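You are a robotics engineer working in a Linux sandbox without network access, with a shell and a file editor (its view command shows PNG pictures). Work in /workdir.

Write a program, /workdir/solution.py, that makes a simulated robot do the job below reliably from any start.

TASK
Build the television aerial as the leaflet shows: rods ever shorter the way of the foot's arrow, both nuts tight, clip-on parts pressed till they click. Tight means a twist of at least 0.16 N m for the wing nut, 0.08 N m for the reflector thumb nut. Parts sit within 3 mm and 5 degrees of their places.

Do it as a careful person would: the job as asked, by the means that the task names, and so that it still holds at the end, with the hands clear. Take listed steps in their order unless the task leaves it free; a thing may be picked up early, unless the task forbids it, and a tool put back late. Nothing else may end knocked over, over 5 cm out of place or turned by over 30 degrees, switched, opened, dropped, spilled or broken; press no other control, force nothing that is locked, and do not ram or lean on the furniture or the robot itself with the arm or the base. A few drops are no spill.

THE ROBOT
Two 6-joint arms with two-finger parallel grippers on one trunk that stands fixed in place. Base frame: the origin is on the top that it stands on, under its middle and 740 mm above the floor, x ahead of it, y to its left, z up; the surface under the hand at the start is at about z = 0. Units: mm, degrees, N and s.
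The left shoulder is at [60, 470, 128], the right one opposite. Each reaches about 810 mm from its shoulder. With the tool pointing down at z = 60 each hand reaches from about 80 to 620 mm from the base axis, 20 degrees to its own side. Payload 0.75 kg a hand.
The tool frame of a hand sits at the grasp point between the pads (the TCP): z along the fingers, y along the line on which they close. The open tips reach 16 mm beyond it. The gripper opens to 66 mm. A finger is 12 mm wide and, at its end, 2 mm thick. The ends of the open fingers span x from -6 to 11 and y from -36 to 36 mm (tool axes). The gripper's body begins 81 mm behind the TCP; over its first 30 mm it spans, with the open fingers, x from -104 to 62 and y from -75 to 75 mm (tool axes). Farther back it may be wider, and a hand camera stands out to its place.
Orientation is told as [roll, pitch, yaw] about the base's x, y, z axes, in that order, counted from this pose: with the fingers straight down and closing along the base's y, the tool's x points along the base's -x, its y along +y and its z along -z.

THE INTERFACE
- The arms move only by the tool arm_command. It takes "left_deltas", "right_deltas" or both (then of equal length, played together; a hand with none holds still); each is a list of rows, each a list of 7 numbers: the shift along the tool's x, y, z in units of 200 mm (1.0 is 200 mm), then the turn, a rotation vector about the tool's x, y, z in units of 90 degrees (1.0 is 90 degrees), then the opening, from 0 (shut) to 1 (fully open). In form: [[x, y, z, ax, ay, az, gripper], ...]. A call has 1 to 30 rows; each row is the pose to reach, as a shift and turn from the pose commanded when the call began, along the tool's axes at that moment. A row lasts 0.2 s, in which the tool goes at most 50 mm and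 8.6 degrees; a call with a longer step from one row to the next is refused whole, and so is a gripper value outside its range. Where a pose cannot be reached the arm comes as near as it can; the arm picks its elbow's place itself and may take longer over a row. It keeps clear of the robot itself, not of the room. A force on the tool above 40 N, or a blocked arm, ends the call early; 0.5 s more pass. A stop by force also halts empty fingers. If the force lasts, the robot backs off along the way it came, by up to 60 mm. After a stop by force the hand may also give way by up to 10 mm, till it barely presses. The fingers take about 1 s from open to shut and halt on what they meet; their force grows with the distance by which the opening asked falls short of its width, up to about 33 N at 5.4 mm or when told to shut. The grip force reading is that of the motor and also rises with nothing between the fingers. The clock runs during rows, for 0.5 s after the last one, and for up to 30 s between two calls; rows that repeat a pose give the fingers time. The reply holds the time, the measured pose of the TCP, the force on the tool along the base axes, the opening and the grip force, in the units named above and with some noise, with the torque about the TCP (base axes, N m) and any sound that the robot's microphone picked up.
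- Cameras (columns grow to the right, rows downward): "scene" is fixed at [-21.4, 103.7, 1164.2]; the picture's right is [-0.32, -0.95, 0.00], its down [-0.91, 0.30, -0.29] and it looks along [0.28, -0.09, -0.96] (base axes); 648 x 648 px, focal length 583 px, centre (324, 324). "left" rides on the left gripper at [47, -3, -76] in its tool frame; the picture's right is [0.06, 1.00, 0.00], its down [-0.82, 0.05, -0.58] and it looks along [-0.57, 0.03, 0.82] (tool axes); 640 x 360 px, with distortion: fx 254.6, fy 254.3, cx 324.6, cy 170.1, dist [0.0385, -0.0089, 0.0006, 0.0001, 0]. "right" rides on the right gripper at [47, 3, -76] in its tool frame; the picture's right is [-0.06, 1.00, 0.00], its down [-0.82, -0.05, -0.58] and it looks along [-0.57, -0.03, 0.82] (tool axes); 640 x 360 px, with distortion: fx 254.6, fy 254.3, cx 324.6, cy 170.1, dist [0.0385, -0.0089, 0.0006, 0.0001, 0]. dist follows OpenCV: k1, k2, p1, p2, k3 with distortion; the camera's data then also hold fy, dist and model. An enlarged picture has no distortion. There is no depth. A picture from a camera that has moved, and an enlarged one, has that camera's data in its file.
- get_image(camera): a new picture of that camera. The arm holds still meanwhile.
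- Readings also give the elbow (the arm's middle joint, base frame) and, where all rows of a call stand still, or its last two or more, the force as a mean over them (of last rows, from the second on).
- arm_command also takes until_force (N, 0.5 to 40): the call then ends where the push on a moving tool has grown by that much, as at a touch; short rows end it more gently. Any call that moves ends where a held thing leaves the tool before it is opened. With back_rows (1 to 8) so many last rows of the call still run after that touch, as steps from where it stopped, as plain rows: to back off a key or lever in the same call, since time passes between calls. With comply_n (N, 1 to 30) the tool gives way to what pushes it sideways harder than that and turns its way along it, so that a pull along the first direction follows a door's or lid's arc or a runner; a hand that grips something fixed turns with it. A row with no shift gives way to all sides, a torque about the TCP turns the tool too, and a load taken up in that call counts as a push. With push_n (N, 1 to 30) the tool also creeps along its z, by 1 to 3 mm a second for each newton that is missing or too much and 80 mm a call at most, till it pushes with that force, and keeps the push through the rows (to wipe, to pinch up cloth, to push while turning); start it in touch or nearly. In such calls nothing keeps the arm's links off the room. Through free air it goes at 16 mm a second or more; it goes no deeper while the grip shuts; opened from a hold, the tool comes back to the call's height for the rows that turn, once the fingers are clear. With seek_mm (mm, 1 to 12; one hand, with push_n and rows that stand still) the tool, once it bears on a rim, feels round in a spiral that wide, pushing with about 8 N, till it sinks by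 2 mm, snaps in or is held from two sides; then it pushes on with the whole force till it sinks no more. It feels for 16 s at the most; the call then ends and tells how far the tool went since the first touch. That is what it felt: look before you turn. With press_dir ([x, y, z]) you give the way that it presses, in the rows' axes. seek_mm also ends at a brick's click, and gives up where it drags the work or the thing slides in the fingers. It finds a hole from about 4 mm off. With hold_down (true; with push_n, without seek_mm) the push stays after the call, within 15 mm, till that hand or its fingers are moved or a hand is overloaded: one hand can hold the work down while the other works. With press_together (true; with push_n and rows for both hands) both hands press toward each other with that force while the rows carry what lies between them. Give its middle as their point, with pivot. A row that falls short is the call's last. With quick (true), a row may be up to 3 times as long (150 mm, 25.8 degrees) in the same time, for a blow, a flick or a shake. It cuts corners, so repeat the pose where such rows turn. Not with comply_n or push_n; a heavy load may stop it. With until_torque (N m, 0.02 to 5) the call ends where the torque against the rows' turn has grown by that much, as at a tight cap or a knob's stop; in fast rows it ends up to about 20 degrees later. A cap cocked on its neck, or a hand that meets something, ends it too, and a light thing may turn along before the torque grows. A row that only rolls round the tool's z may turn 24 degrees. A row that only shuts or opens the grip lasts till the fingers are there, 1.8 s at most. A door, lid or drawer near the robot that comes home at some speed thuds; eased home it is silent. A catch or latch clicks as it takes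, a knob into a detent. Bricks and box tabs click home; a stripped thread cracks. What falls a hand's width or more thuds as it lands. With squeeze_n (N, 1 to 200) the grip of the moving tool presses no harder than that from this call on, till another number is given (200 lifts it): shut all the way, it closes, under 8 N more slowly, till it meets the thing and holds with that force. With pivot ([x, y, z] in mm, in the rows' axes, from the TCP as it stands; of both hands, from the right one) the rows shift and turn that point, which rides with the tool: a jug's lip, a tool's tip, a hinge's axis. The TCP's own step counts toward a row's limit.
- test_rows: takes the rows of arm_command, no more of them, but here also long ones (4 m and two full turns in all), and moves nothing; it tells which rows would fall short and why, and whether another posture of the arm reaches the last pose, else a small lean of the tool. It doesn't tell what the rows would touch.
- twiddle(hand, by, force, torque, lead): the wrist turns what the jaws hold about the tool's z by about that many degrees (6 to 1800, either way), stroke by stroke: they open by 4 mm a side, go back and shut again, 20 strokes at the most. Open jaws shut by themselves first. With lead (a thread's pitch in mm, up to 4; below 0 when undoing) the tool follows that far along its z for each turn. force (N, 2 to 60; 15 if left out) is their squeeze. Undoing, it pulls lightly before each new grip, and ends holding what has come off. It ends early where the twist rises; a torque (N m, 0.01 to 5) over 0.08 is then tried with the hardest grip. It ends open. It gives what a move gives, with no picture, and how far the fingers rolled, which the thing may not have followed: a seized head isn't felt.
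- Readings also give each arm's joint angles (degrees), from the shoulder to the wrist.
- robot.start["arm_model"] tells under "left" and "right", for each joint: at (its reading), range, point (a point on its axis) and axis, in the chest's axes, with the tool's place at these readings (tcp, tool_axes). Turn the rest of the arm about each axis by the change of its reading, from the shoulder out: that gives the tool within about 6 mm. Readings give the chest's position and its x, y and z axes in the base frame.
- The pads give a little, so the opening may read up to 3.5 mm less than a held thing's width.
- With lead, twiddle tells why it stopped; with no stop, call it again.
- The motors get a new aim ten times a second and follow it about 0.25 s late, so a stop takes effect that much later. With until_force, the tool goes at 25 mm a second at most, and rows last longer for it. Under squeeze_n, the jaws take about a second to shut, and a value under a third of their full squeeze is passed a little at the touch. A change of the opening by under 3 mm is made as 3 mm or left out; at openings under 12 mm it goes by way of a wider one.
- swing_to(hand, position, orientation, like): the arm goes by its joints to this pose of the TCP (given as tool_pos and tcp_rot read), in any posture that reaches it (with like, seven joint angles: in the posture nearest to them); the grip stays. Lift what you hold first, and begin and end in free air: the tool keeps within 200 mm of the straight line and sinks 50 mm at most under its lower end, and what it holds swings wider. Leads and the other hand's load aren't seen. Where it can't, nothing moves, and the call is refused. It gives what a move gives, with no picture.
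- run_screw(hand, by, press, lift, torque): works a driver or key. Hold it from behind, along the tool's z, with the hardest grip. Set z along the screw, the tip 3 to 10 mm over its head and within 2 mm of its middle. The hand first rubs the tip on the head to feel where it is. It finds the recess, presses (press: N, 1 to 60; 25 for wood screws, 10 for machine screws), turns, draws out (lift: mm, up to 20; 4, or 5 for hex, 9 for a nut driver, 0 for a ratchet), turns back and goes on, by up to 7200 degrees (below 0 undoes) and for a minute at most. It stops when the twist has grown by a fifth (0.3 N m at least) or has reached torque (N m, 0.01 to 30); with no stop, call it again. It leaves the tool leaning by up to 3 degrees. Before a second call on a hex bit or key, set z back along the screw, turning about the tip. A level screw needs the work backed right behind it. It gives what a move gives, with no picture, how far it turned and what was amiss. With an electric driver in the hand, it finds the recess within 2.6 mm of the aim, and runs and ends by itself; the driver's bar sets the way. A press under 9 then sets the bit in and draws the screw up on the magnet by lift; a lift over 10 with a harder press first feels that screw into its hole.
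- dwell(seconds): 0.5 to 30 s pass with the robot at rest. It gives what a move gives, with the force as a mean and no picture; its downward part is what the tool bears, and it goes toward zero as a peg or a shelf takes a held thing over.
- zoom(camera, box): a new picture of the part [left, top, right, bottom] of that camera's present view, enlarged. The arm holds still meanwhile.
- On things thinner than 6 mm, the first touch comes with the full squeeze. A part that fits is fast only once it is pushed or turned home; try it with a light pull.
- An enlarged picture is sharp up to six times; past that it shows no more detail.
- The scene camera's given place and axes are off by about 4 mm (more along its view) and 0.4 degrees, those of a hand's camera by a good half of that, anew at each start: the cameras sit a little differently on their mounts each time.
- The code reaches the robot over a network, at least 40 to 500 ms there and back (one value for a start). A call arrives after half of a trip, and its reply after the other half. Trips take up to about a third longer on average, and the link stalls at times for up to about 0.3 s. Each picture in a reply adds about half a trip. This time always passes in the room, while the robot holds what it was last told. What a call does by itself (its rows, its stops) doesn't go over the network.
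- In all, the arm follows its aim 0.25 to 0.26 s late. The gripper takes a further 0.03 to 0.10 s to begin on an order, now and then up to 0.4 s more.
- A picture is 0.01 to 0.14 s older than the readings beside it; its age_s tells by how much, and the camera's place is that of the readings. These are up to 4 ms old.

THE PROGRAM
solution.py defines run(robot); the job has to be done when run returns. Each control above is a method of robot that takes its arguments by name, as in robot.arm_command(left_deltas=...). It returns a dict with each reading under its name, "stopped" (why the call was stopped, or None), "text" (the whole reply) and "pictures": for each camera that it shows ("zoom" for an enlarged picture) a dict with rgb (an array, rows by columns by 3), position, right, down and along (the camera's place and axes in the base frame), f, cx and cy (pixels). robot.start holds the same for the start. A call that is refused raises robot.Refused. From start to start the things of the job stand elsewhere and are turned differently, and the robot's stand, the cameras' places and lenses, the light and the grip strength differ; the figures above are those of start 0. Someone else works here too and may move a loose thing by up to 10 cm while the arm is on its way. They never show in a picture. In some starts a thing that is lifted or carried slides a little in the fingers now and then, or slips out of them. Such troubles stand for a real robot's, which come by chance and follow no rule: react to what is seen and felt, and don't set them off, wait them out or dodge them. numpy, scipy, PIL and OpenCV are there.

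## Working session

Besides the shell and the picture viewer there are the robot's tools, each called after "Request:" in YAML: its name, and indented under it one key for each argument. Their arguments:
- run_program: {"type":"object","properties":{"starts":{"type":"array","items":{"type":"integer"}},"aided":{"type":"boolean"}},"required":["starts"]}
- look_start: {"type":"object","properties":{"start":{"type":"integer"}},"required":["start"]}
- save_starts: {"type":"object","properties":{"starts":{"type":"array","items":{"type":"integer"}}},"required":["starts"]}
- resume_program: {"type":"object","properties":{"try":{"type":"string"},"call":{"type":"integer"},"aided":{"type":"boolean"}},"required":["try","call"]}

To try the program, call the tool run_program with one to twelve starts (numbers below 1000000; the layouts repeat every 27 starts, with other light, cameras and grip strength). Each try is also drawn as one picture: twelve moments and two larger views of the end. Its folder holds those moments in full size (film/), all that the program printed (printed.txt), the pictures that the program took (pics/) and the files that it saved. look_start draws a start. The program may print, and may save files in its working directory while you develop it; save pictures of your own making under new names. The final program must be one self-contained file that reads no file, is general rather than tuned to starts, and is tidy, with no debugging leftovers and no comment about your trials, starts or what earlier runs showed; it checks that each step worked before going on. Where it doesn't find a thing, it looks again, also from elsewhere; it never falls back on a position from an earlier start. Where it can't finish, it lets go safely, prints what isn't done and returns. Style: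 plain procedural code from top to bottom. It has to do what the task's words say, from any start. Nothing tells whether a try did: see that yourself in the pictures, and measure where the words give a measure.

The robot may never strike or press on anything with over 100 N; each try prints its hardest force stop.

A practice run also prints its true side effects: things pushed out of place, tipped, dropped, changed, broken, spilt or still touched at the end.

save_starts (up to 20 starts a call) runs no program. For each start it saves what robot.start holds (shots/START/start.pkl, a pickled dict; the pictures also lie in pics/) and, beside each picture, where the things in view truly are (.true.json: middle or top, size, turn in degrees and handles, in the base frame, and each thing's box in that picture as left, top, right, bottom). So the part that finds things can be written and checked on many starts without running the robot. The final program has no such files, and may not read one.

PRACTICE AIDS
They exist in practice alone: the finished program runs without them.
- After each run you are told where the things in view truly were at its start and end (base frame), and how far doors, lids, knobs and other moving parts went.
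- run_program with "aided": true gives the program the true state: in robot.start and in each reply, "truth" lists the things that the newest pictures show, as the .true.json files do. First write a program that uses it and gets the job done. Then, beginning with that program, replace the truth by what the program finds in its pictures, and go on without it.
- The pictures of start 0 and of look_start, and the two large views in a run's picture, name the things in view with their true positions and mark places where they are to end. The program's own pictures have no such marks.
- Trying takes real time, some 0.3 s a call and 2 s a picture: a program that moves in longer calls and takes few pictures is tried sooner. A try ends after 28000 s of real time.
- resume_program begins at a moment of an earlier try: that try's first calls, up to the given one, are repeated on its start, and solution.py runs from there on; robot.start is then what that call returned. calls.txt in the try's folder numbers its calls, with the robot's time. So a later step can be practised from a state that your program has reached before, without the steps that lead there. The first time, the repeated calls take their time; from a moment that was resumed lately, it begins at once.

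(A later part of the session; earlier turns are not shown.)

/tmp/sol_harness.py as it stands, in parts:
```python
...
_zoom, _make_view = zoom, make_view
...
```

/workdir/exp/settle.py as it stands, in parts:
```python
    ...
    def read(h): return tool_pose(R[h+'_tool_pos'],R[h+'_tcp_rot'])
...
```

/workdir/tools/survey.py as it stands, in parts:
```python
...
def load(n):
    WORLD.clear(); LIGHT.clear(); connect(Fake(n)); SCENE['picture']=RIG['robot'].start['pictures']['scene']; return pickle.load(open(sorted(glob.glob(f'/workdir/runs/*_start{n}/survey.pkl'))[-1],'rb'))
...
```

```bash
cd /workdir && for s in 424 425 426; do echo $s; ls runs/062_start$s/pics | grep png | wc -l; ls runs/062_start$s/pics | grep png | tail -3; done; ls runs/061_start415; cat tools/lg.sh; cat exp/x1.py; sed -n 1,80p exp/harness.py
```

```text
424
438
989_zoom.png
990_zoom.png
991_zoom.png
425
425
997_zoom.png
998_zoom.png
999_zoom.png
426
529
996_zoom.png
997_zoom.png
998_zoom.png
calls.txt
ck_balun.pkl
ck_blue.pkl
ck_boom.pkl
ck_cap.pkl
ck_clamp.pkl
ck_dipole.pkl
ck_end.pkl
ck_green.pkl
ck_lid.pkl
ck_mast.pkl
ck_orange.pkl
ck_red.pkl
ck_reflector.pkl
ck_survey.pkl
ck_thumb_nut.pkl
ck_white.pkl
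ck_wing_nut.pkl
ck_yellow.pkl
film
film.png
log.txt
o0071.jpg
o0079.jpg
o0089.jpg
o0099.jpg
o0111.jpg
o0121.jpg
o0129.jpg
o0143.jpg
o0150.jpg
o0168.jpg
o0177.jpg
o0184.jpg
o0194.jpg
o0202.jpg
o0208.jpg
o0213.jpg
o0251.jpg
o0259.jpg
o0276.jpg
o0282.jpg
o0290.jpg
o0299.jpg
o0305.jpg
o0311.jpg
o0316.jpg
o0324.jpg
o0334.jpg
o0352.jpg
o0358.jpg
o0365.jpg
o0375.jpg
o0380.jpg
o0386.jpg
o0397.jpg
o0527.jpg
o0536.jpg
o0542.jpg
o0549.jpg
o0557.jpg
o0565.jpg
o0571.jpg
o0578.jpg
o0586.jpg
o0593.jpg
o0607.jpg
o0613.jpg
o0620.jpg
o0631.jpg
o0637.jpg
o0643.jpg
o0656.jpg
o0777.jpg
o0786.jpg
o0802.jpg
o0811.jpg
o0817.jpg
o0824.jpg
o0836.jpg
o0843.jpg
o0853.jpg
o0860.jpg
o0868.jpg
o0875.jpg
o0885.jpg
o0891.jpg
o0898.jpg
o0904.jpg
o0910.jpg
o0917.jpg
o0924.jpg
o0936.jpg
o0943.jpg
o0952.jpg
o0957.jpg
o0963.jpg
o0969.jpg
o0983.jpg
o0987.jpg
o0995.jpg
o1001.jpg
o1014.jpg
o1031.jpg
o1038.jpg
o1045.jpg
o1060.jpg
o1067.jpg
o1074.jpg
o1085.jpg
o1092.jpg
o1104.jpg
o1109.jpg
o1115.jpg
o1127.jpg
o1141.jpg
o1149.jpg
o1162.jpg
o1168.jpg
o1173.jpg
o1180.jpg
o1189.jpg
o1196.jpg
o1209.jpg
o1215.jpg
o1220.jpg
o1227.jpg
o1236.jpg
o1243.jpg
o1252.jpg
o1258.jpg
o1263.jpg
o1270.jpg
o1279.jpg
o1285.jpg
o1295.jpg
o1301.jpg
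o1306.jpg
o1313.jpg
o1322.jpg
o1329.jpg
o1341.jpg
pics
printed.txt
solution.py
tape.pkl
#!/bin/bash
# lg.sh run from [to]: compact log
awk -v a=${2:-0} -v b=${3:-999999} '{ if (match($0,/^\[[0-9]+\]/)) n=substr($0,2,RLENGTH-2)+0; if (n>=a && n<=b) print }' /workdir/runs/$1/log.txt | grep -v "${X:-test_rows}" | grep -v "! [a-z_]* {.stops so far" | sed -E 's/(board|leaflet|tray):[0-9.x]+ //g; s/ +/ /g' | cut -c1-${W:-170}
DEV["most"] = 6


# ================= development harness (not part of the final program)
import pickle, time, traceback, os, json, sys, functools
np.set_printoptions(precision=2, suppress=True, linewidth=200)
DEV = {"n": 0, "pic": 0}
LOG = open("log.txt", "w", buffering=1)
def log(*a): print(f"[{DEV['n']}]", *a, file=LOG)
TAPE = open("tape.pkl", "wb")
def keep(x): pickle.dump(x, TAPE); TAPE.flush()
def state():
    return dict(n=DEV["n"], world={k: {a: b for a, b in v.items() if a != "shape"} for k, v in WORLD.items()}, arm=ARM, scene={"T": SCENE["T"]},
                light=LIGHT, rejected=REJECTED, fitted=FITTED, heard=RIG['heard'], poor=POOR_EYES, shunned=SHUNNED)
_zoom, _make_view = zoom, make_view
def zoom(camera, box): r = _zoom(camera, box); r["call"] = DEV["n"]; return r
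def make_view(picture, camera): return dict(_make_view(picture, camera), call=picture.get("call"))
class Proxy:
    def __init__(s, robot): s.r = robot; s.start = robot.start; s.Refused = robot.Refused
    def __getattr__(s, name):
        def call(**k):
            DEV["n"] += 1
            try: r = getattr(s.r, name)(**k)
            except s.Refused as x: keep(("reply", DEV["n"], name, None)); log("   ! refused", name, str(x)[:150]); raise
            keep(("reply", DEV["n"], name, {a: b for a, b in r.items() if a not in ("pictures", "text")}))
            if name not in ("zoom", "get_image"):
                extra = {a: b for a, b in r.items() if not a.startswith(("left_", "right_", "chest", "left joints", "right joints", "every")) and a not in ("text", "pictures", "clock", "truth") and b}
                if extra: log("   !", name, str(extra)[:90 if name == "test_rows" else 600])
                DEV["text"] = r["text"]
            return r
        return call
def checkpoint(label):
    pickle.dump(dict(state(), scene=SCENE), open(f"ck_{label}.pkl".replace(" ", "_"), "wb"))
    log("checkpoint", label)
def restore(path, robot):
    d = pickle.load(open(path, "rb")); RIG["robot"] = robot
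    WORLD.clear(); WORLD.update({k: dict(v, shape=SHAPES[k]) for k, v in d["world"].items()})
    for h in HANDS: ARM[h].clear(); ARM[h].update({"among": None, "hold": None, **d["arm"][h]})
    SCENE.update(d["scene"]); LIGHT.update(d["light"]); REJECTED[:] = d["rejected"]; FITTED[:] = d["fitted"]; DEV["n"] = d["n"]; RIG["heard"] = d.get("heard", ""); POOR_EYES[:] = d.get("poor", [])
def drawn(view, bodies):
    im = (255 * (np.clip(view["image"][..., ::-1], 0, 255) / 255.) ** 0.7).astype(np.uint8).copy()
    for b in bodies:
        if shows(view, b):
            for u, v in np.round(outline(view, b, list(WORLD.values()), 1200)[1]).astype(int): im[v, u] = (255, 0, 255)
    return im
def brief(v):
    if isinstance(v, np.ndarray) and v.shape == (4, 4): return f"T{v[:3,3].round(1)}"
    if isinstance(v, dict) and "last" in v: return f"leg({brief(v['from'])} -> {brief(v['to'])} last {v['last']})"
    if isinstance(v, dict) and "opening" in v:
        T = v["T"] @ v["hold"]["T"]
        return f"{v['hold']['hand']} w{v['hold']['width']}/{v['opening']:.0f} at {v['T'][:3,3].round()} lean {np.degrees(np.arccos(-T[2,2])):.0f} up {v['T'][2,2]:.1f} out {v['out'][2]:.0f} q{joint_room(joints_for(v['hold']['hand'], T)):.0f}"
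    if isinstance(v, dict): return "{..}"
    if isinstance(v, (list, tuple)) and len(v) and isinstance(v[0], (dict, np.ndarray)): return f"[{len(v)}]"
    return str(np.round(v, 2) if isinstance(v, (float, np.ndarray)) else v)
def traced(name):
    f = globals()[name]
    def g(*a, **k):
        if name == "search" and not in_doubt(a[0]): return
        if name in ("inspect", "search", "plan", "take_stock", "reach_part", "do_step"): keep(("enter", DEV["n"], name, a, state()))
        log(">", name, *map(brief, [in_doubt(a[0])] if name == "search" else a), *(f"{x}={brief(y)}" for x, y in k.items()))
        try: r = f(*a, **k)
        except Trouble as e: log("<", name, "TROUBLE", e); raise
        if r is not None: log("<", name, brief(r))
        return r
    globals()[name] = g
_observe = observe
def observe(views, loose=None, search=0.0):
    for b in WORLD.values(): b["seen"] = 0
    old = {k: b["T"] for k, b in WORLD.items()}; tools = {h: ARM[h]["T"] for h in HANDS}; grips = {h: ARM[h].get("grip") for h in HANDS}
    keep(("observe", DEV["n"], [(v.get("call"), {a: v["camera"][a] for a in ("T", "hand", "q")}) for v in views], loose, search, state()))
    DEV["tried"] = []; weakest = _observe(views, loose, search)
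    hands = sorted({v["camera"]["hand"] for v in views})
    log("  observe", f"Q{weakest:.2f}", "/".join(DEV["tried"]) if len(DEV["tried"]) > 1 else "", " ".join(f"{h} d{ARM[h]['T'][:3,3]-tools[h][:3,3]}/{gap(tools[h],ARM[h]['T'])[1]:.1f}" for h in hands),
        " ".join(f"{k}:{b['support']:.2f}x{b['seen']}" for k, b in WORLD.items() if b["seen"] and (k == loose or k in FITTED and len(hands) == 2 or any(k == ARM[h]["held"] for h in hands))),
        f"moved {middle(WORLD[loose])-apply(old[loose],SHAPES[loose]['centre'])}/{gap(old[loose],WORLD[loose]['T'])[1]:.1f}" if loose else "")
    for h in hands:
        if ARM[h]["held"]:
            n = ARM[h]["held"]; e = ARM[h]["grip"] @ ARM[h]["hold"]["T"]
            log("     grip", apply(e, PAD) - PAD, np.degrees(rotvec(e)), "width", ARM[h]["width"])
    ims = [cv2.resize(drawn(v, WORLD.values()), (640, 358)) for v in views][:4]
    ims += [ims[0] * 0] * (len(ims) % 2)
```

```bash
cd /workdir && python - <<'E'
import pickle,numpy as np,re
from scipy.spatial.transform import Rotation as R
def tape(p):
    f=open(p,'rb')
    while True:
        try: yield pickle.load(f)
        except EOFError: return
for s in (415,418,421,435):
    log=open(f'runs/061_start{s}/log.txt').read().splitlines()
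    spans=[]; 
    for l in log:
        m=re.match(r'\[(\d+)\] ([<>]) turn_nut (.*)',l)
        if m:
            if m[2]=='>': spans.append([int(m[1]),None,m[3]])
            else: spans[-1][1]=int(m[1]); spans[-1].append(m[3])
    rep={e[1]:e for e in tape(f'runs/061_start{s}/tape.pkl') if e[0]=='reply' and e[3] and e[2]=='arm_command'}
    for a,b,what,res in spans:
        out=[]
        for n in range(a,b):
            if n in rep:
                r=rep[n][3]
                for h in ('left','right'):
                    if 8<r[h+'_grip_width']<19 and r[h+'_gripper_force']>5:
                        z=R.from_euler('xyz',r[h+'_tcp_rot'],degrees=True).as_matrix()@np.array([0,0,-1.])
                        out.append(-np.dot(r[h+'_ft_torque'],z))
        out=np.array(out)
        print(s,what,'->',res,'| n',len(out),'free median %.3f p90 %.3f'%(np.median(out[:max(1,len(out)//2)]),np.percentile(out[:max(1,len(out)//2)],90)),'last',out[-7:].round(2))
E
```

```text
415 wing nut 3600 180 45 200 0.36 -> 0.55 | n 70 free median 0.023 p90 0.056 last [ 0.09  0.07 -0.01  0.27  0.56  0.4   0.69]
415 thumb nut 2319.2 80 80 12 inf -> 0.08 | n 58 free median 0.028 p90 0.070 last [ 0.06  0.    0.    0.02  0.04 -0.01  0.1 ]
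415 thumb nut 360 32 16 200 0.2 -> 0.26 | n 7 free median 0.123 p90 0.254 last [-0.04  0.12  0.29 -0.02  0.12  0.07  0.25]
418 wing nut 3600 180 45 200 0.36 -> 0.72 | n 70 free median 0.034 p90 0.071 last [0.04 0.1  0.01 0.3  0.73 0.52 0.76]
418 thumb nut 2223.85 80 80 12 inf -> 0.06 | n 56 free median 0.032 p90 0.072 last [ 0.05 -0.04  0.04 -0.02  0.03 -0.02  0.05]
418 thumb nut 360 32 16 200 0.2 -> 0.27 | n 22 free median 0.054 p90 0.079 last [-0.03  0.1   0.29 -0.    0.15  0.09  0.27]
421 wing nut 3600 180 45 200 0.36 -> 0.62 | n 72 free median 0.047 p90 0.081 last [-0.    0.05  0.06  0.25  0.62  0.36  0.68]
421 thumb nut 2355.31 80 80 12 inf -> 0.08 | n 60 free median 0.003 p90 0.070 last [ 0.08  0.    0.07 -0.    0.09 -0.02  0.14]
421 thumb nut 360 32 16 200 0.2 -> 0.27 | n 7 free median 0.113 p90 0.259 last [0.01 0.11 0.3  0.   0.16 0.05 0.27]
435 wing nut 3600 180 45 200 0.36 -> 0.52 | n 70 free median 0.030 p90 0.061 last [0.03 0.2  0.02 0.03 0.52 0.36 0.57]
435 thumb nut 2303.7 80 80 12 inf -> 0.07 | n 58 free median 0.014 p90 0.061 last [ 0.06  0.02  0.1  -0.02  0.05  0.04  0.07]
435 thumb nut 360 32 16 200 0.2 -> 0.21 | n 4 free median 0.094 p90 0.187 last [-0.02  0.21  0.    0.23]
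```

```bash
cd /workdir && python - <<'E'
import glob,json,os,numpy as np,cv2
rows=[]
for s,y0 in ((424,30),(425,131),(426,131)):
    d=f'runs/062_start{s}/pics'
    fs=sorted(glob.glob(d+'/*_zoom.png'),key=lambda f:int(os.path.basename(f).split('_')[0]))
    aim=np.array([365,y0+120,158.]); c=[]
    for f in fs:
        j=json.load(open(f[:-4]+'.json'))
        if 'position' not in j: j=list(j.values())[0]
        p=np.array(j['position']); al=np.array(j['along']); v=aim-p; z=v@al
        if z<20 or p[2]>900: continue
        u=j['cx']+j['f']*(v@np.array(j['right']))/z; w=j['cy']+j['f']*(v@np.array(j['down']))/z
        if j['f']/z>3.5 and 150<u<490 and 30<w<330: c.append(f)
    print(s,len(c),[int(os.path.basename(f).split('_')[0]) for f in c])
    pick=[c[i] for i in np.linspace(0,len(c)-1,16).astype(int)]
    ims=[]
    for f in pick:
        im=cv2.resize(cv2.imread(f),(240,135)); cv2.putText(im,f'{s} '+os.path.basename(f)[:-9],(3,14),0,0.45,(0,255,255),1); ims.append(im)
    rows+= [np.hstack(ims[:8]),np.hstack(ims[8:])]
cv2.imwrite('/tmp/balun_check.png',np.vstack(rows))
E
```

```text
424 20 [198, 832, 839, 852, 883, 885, 890, 892, 896, 898, 929, 931, 936, 938, 946, 948, 975, 982, 988, 1003]
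425 29 [204, 633, 770, 839, 841, 845, 847, 859, 861, 892, 894, 900, 902, 906, 908, 938, 940, 945, 947, 953, 955, 985, 987, 991, 993, 997, 999, 1010, 1084]
426 31 [415, 1010, 1134, 1196, 1198, 1200, 1202, 1207, 1209, 1220, 1222, 1250, 1252, 1257, 1259, 1265, 1267, 1271, 1273, 1303, 1310, 1312, 1322, 1324, 1379, 1381, 1385, 1387, 1391, 1393, 1405]
```

View /tmp/balun_check.png

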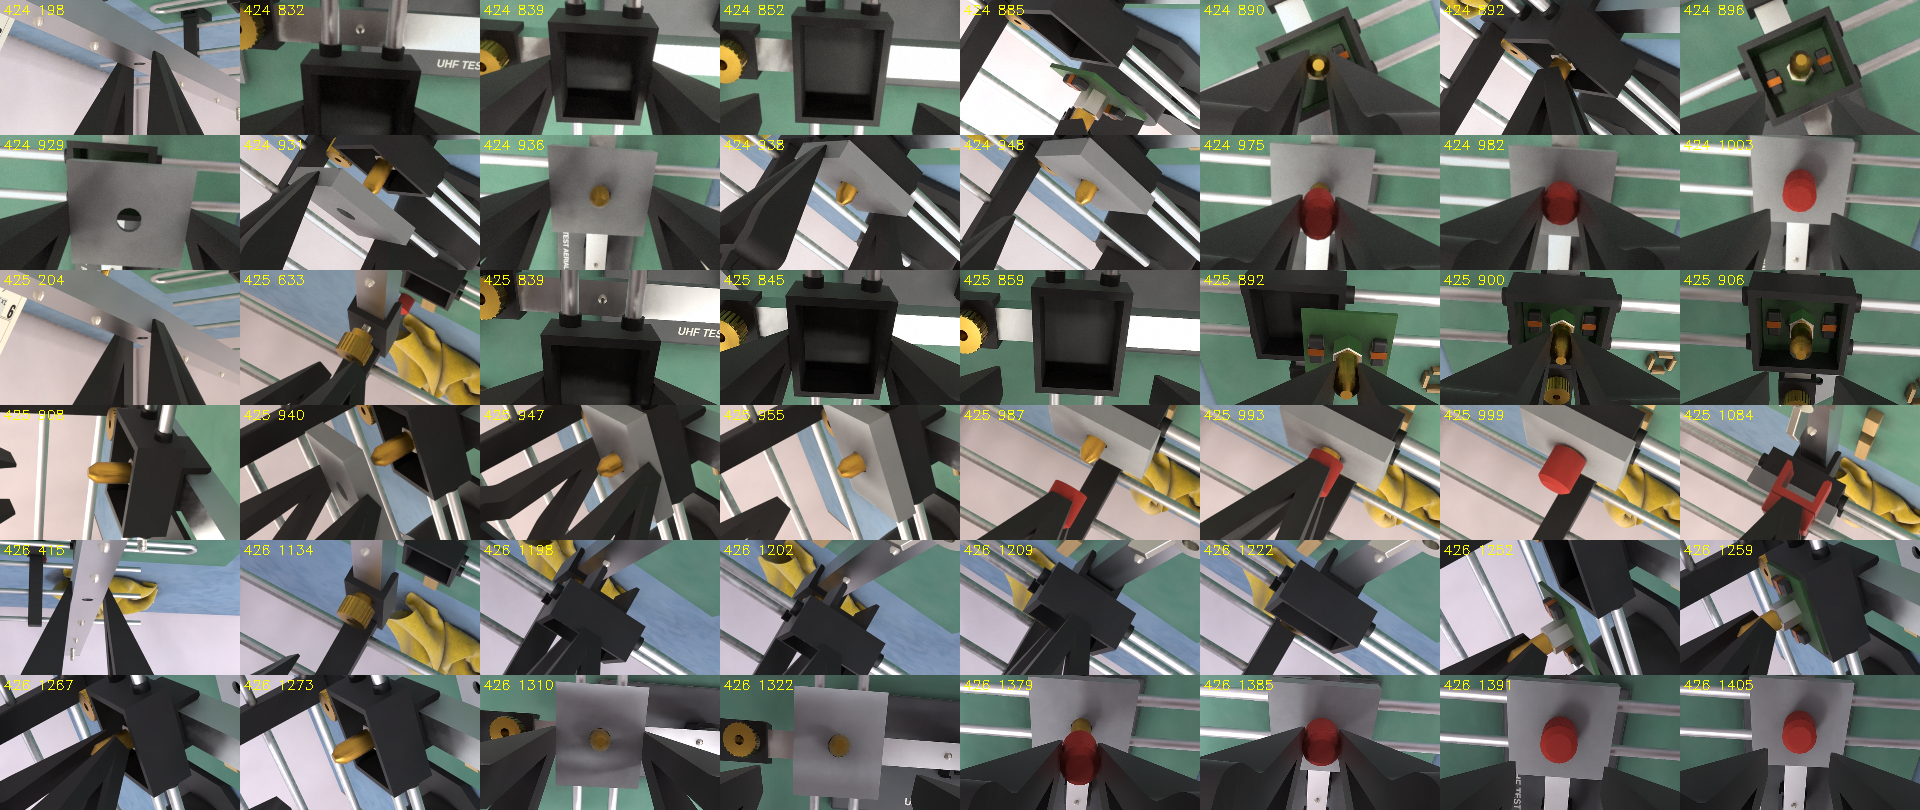

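```bash
cd /workdir && cat > /tmp/scn.py <<'E'
import glob,json,os,sys,numpy as np
for s in sys.argv[1:]:
    d=f'runs/{s}/pics'
    fs=sorted(glob.glob(d+'/*_zoom.json'),key=lambda f:int(os.path.basename(f).split('_')[0]))
    out=[];last=-9
    for f in fs:
        j=json.load(open(f)); n=int(os.path.basename(f).split('_')[0])
        if 'position' not in j: j=list(j.values())[0]
        if j['position'][2]>900:
            if n-last>3: out.append(n)
            last=n
    print(s,'scene looks at',out)
E
python /tmp/scn.py 062_start424 062_start426 062_start431 062_start432
```

```text
062_start424 scene looks at [8, 287]
062_start426 scene looks at [8, 72, 367, 581, 682, 708]
062_start431 scene looks at [6, 436, 462, 481, 568, 692]
062_start432 scene looks at [6, 212, 428]
```

```bash
cd /workdir && cat > /tmp/strip.py <<'E'
import glob,os,sys,cv2,numpy as np
# strip.py out run:from:to ...
rows=[]
for spec in sys.argv[2:]:
    r,a,b=spec.split(':'); a,b=int(a),int(b)
    fs=sorted(glob.glob(f'runs/{r}/pics/*_zoom.png'),key=lambda f:int(os.path.basename(f).split('_')[0]))
    fs=[f for f in fs if a<=int(os.path.basename(f).split('_')[0])<=b][-6:]
    ims=[]
    for f in fs:
        im=cv2.resize(cv2.imread(f),(320,180)); cv2.putText(im,r[-3:]+' '+os.path.basename(f)[:-9],(3,14),0,0.5,(0,255,255),1); ims.append(im)
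    ims+= [np.zeros((180,320,3),np.uint8)]*(6-len(ims))
    rows.append(np.hstack(ims))
cv2.imwrite(sys.argv[1],np.vstack(rows))
E
python /tmp/strip.py /tmp/s.png 062_start424:200:286 062_start426:500:580 062_start426:600:681 062_start431:500:567 062_start431:600:691 062_start432:350:427
for x in 424:268:287 426:562:581 426:663:682 431:673:692 432:409:428; do IFS=: read s a b <<<$x; echo $s $(sed -n ${a},${b}p runs/062_start$s/calls.txt | awk '{printf "%s:%s@%d ", $1, substr($4,1,3), $2}'); done
```

```text
424 268:zoo@565 269:zoo@566 270:arm@568 271:arm@571 272:arm@574 273:arm@575 274:arm@579 275:zoo@579 276:zoo@580 277:swi@581 278:arm@586 279:arm@591 280:arm@593 281:arm@596 282:tes@597 283:swi@598 284:arm@605 285:arm@608 286:swi@609 287:arm@616
426 562:zoo@764 563:zoo@765 564:swi@766 565:arm@769 566:arm@774 567:arm@775 568:arm@778 569:tes@778 570:swi@779 571:arm@786 572:arm@787 573:swi@788 574:arm@794 575:arm@795 576:zoo@795 577:zoo@796 578:tes@800 579:tes@800 580:tes@800 581:tes@800
426 663:arm@947 664:zoo@947 665:zoo@947 666:swi@949 667:arm@952 668:zoo@952 669:zoo@952 670:arm@953 671:arm@957 672:arm@959 673:arm@960 674:arm@963 675:zoo@963 676:zoo@964 677:swi@965 678:arm@970 679:swi@971 680:arm@977 681:arm@979 682:zoo@979
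431 673:arm@1241 674:arm@1245 675:arm@1247 676:zoo@1247 677:zoo@1247 678:tes@1248 679:swi@1250 680:arm@1257 681:arm@1260 682:swi@1261 683:arm@1267 684:arm@1271 685:zoo@1271 686:zoo@1271 687:arm@1273 688:arm@1277 689:arm@1279 690:arm@1281 691:arm@1282 692:arm@1285
432 409:arm@594 410:arm@595 411:arm@598 412:zoo@599 413:zoo@599 414:swi@600 415:arm@607 416:arm@610 417:arm@615 418:arm@616 419:arm@619 420:tes@620 421:swi@621 422:arm@627 423:arm@632 424:arm@634 425:zoo@634 426:zoo@634 427:tes@635 428:tes@635
```

View /tmp/s.png

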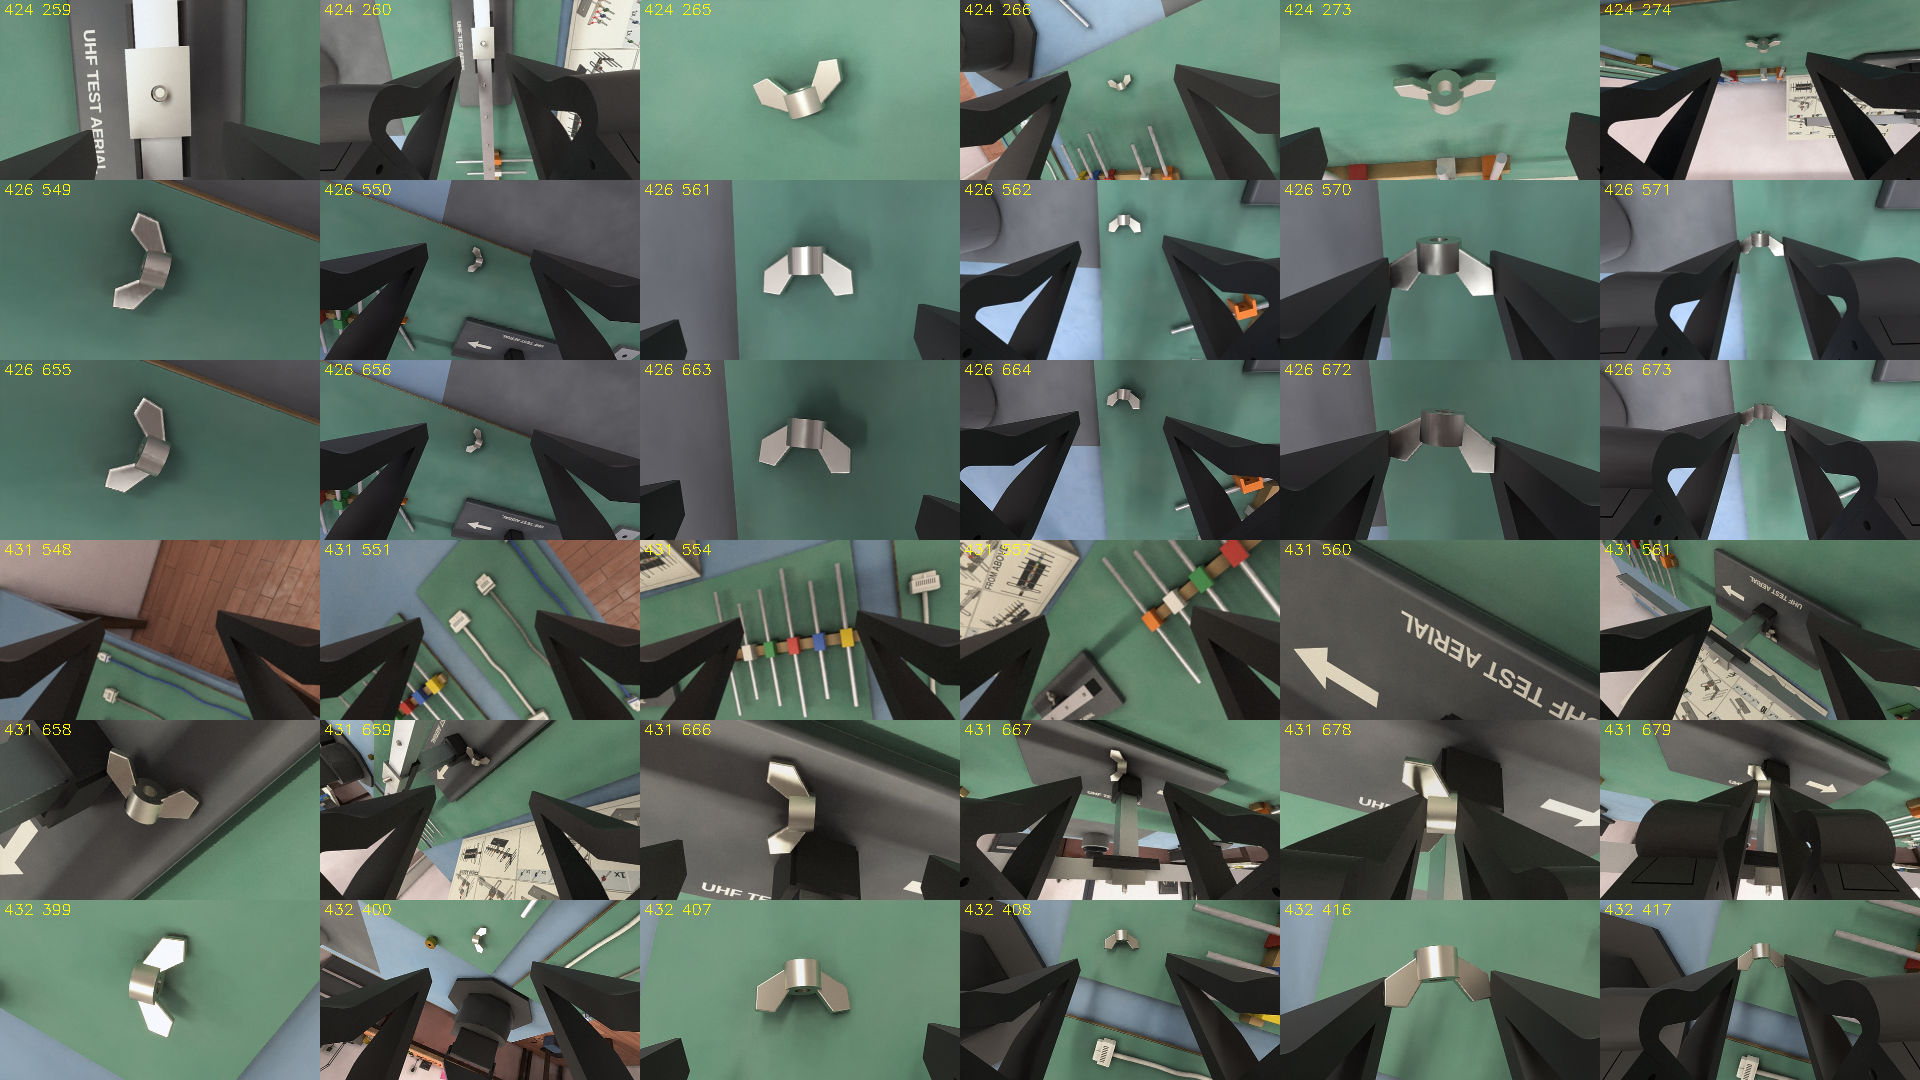

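```bash
cd /workdir && cat > /tmp/mp.py <<'E'
import glob,json,os,sys,numpy as np
def show(s,pic,before=14):
    d=f'runs/062_start{s}'
    pics=sorted(int(os.path.basename(f).split('_')[0]) for f in glob.glob(d+'/pics/*_zoom.json'))
    calls=[l.split() for l in open(d+'/calls.txt')]
    z=[i for i,c in enumerate(calls) if c[3]=='zoom']
    m=dict(zip(z,pics)); i0=z[pics.index(pic)]
    print(s,len(z),len(pics),' '.join(f"{calls[i][0]}:{calls[i][3][:3]}{'#%d'%m[i] if i in m else ''}+{float(calls[i][1])-float(calls[i-1][1]):.1f}" for i in range(i0-before,i0+1)))
    for i in range(i0,len(calls)):
        pass
for s,p in ((424,287),(426,581),(426,682),(431,692),(432,428),(431,436)): show(s,p,18)
E
python /tmp/mp.py; python /tmp/strip.py /tmp/s.png 062_start424:288:312 062_start426:582:610 062_start426:683:707 062_start431:693:720 062_start432:429:455 062_start431:400:435
```

```text
424 435 435 231:tes+3.6 232:tes+0.3 233:tes+0.4 234:swi+1.1 235:arm+4.8 236:zoo#273+0.3 237:zoo#274+0.5 238:arm+2.4 239:arm+3.4 240:arm+2.9 241:arm+1.4 242:arm+3.1 243:arm+1.9 244:arm+3.4 245:swi+1.2 246:arm+5.4 247:swi+1.1 248:arm+5.1 249:zoo#287+0.3
426 526 526 516:zoo#562+0.1 517:arm+1.4 518:arm+3.2 519:arm+2.4 520:arm+1.4 521:arm+1.9 522:arm+1.4 523:arm+3.5 524:zoo#570+0.1 525:zoo#571+0.1 526:swi+1.3 527:arm+6.6 528:arm+2.6 529:arm+1.6 530:arm+2.4 531:swi+0.9 532:arm+6.7 533:arm+3.1 534:zoo#581+0.1
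426 526 526 613:zoo#663+0.0 614:zoo#664+0.1 615:arm+1.5 616:arm+3.1 617:arm+1.4 618:arm+2.3 619:arm+2.0 620:arm+1.7 621:arm+3.6 622:zoo#672+0.0 623:zoo#673+0.1 624:swi+1.2 625:arm+6.5 626:arm+4.6 627:arm+1.6 628:arm+3.1 629:swi+1.0 630:arm+5.9 631:zoo#682+0.1
431 530 530 618:swi+0.9 619:arm+2.0 620:arm+1.6 621:arm+1.3 622:arm+3.4 623:zoo#678+0.2 624:zoo#679+0.4 625:swi+1.5 626:arm+6.2 627:swi+4.4 628:arm+6.8 629:arm+6.8 630:arm+4.0 631:arm+1.6 632:arm+3.1 633:swi+1.0 634:arm+6.8 635:arm+1.0 636:zoo#692+0.2
432 469 469 368:zoo#408+0.1 369:arm+1.5 370:arm+3.2 371:arm+2.3 372:arm+1.8 373:arm+1.2 374:arm+3.6 375:zoo#416+0.1 376:zoo#417+0.1 377:swi+1.3 378:arm+6.0 379:arm+1.5 380:arm+3.0 381:swi+1.1 382:arm+6.5 383:arm+2.6 384:swi+0.8 385:arm+4.2 386:zoo#428+0.1
431 530 530 373:arm+1.5 374:arm+2.4 375:arm+2.8 376:arm+1.1 377:arm+1.7 378:arm+1.8 379:arm+1.5 380:arm+1.7 381:arm+1.8 382:arm+2.9 383:zoo#427+0.3 384:zoo#428+0.3 385:zoo#429+0.3 386:zoo#430+0.5 387:swi+14.9 388:arm+6.6 389:swi+1.0 390:arm+5.8 391:zoo#436+0.2
```

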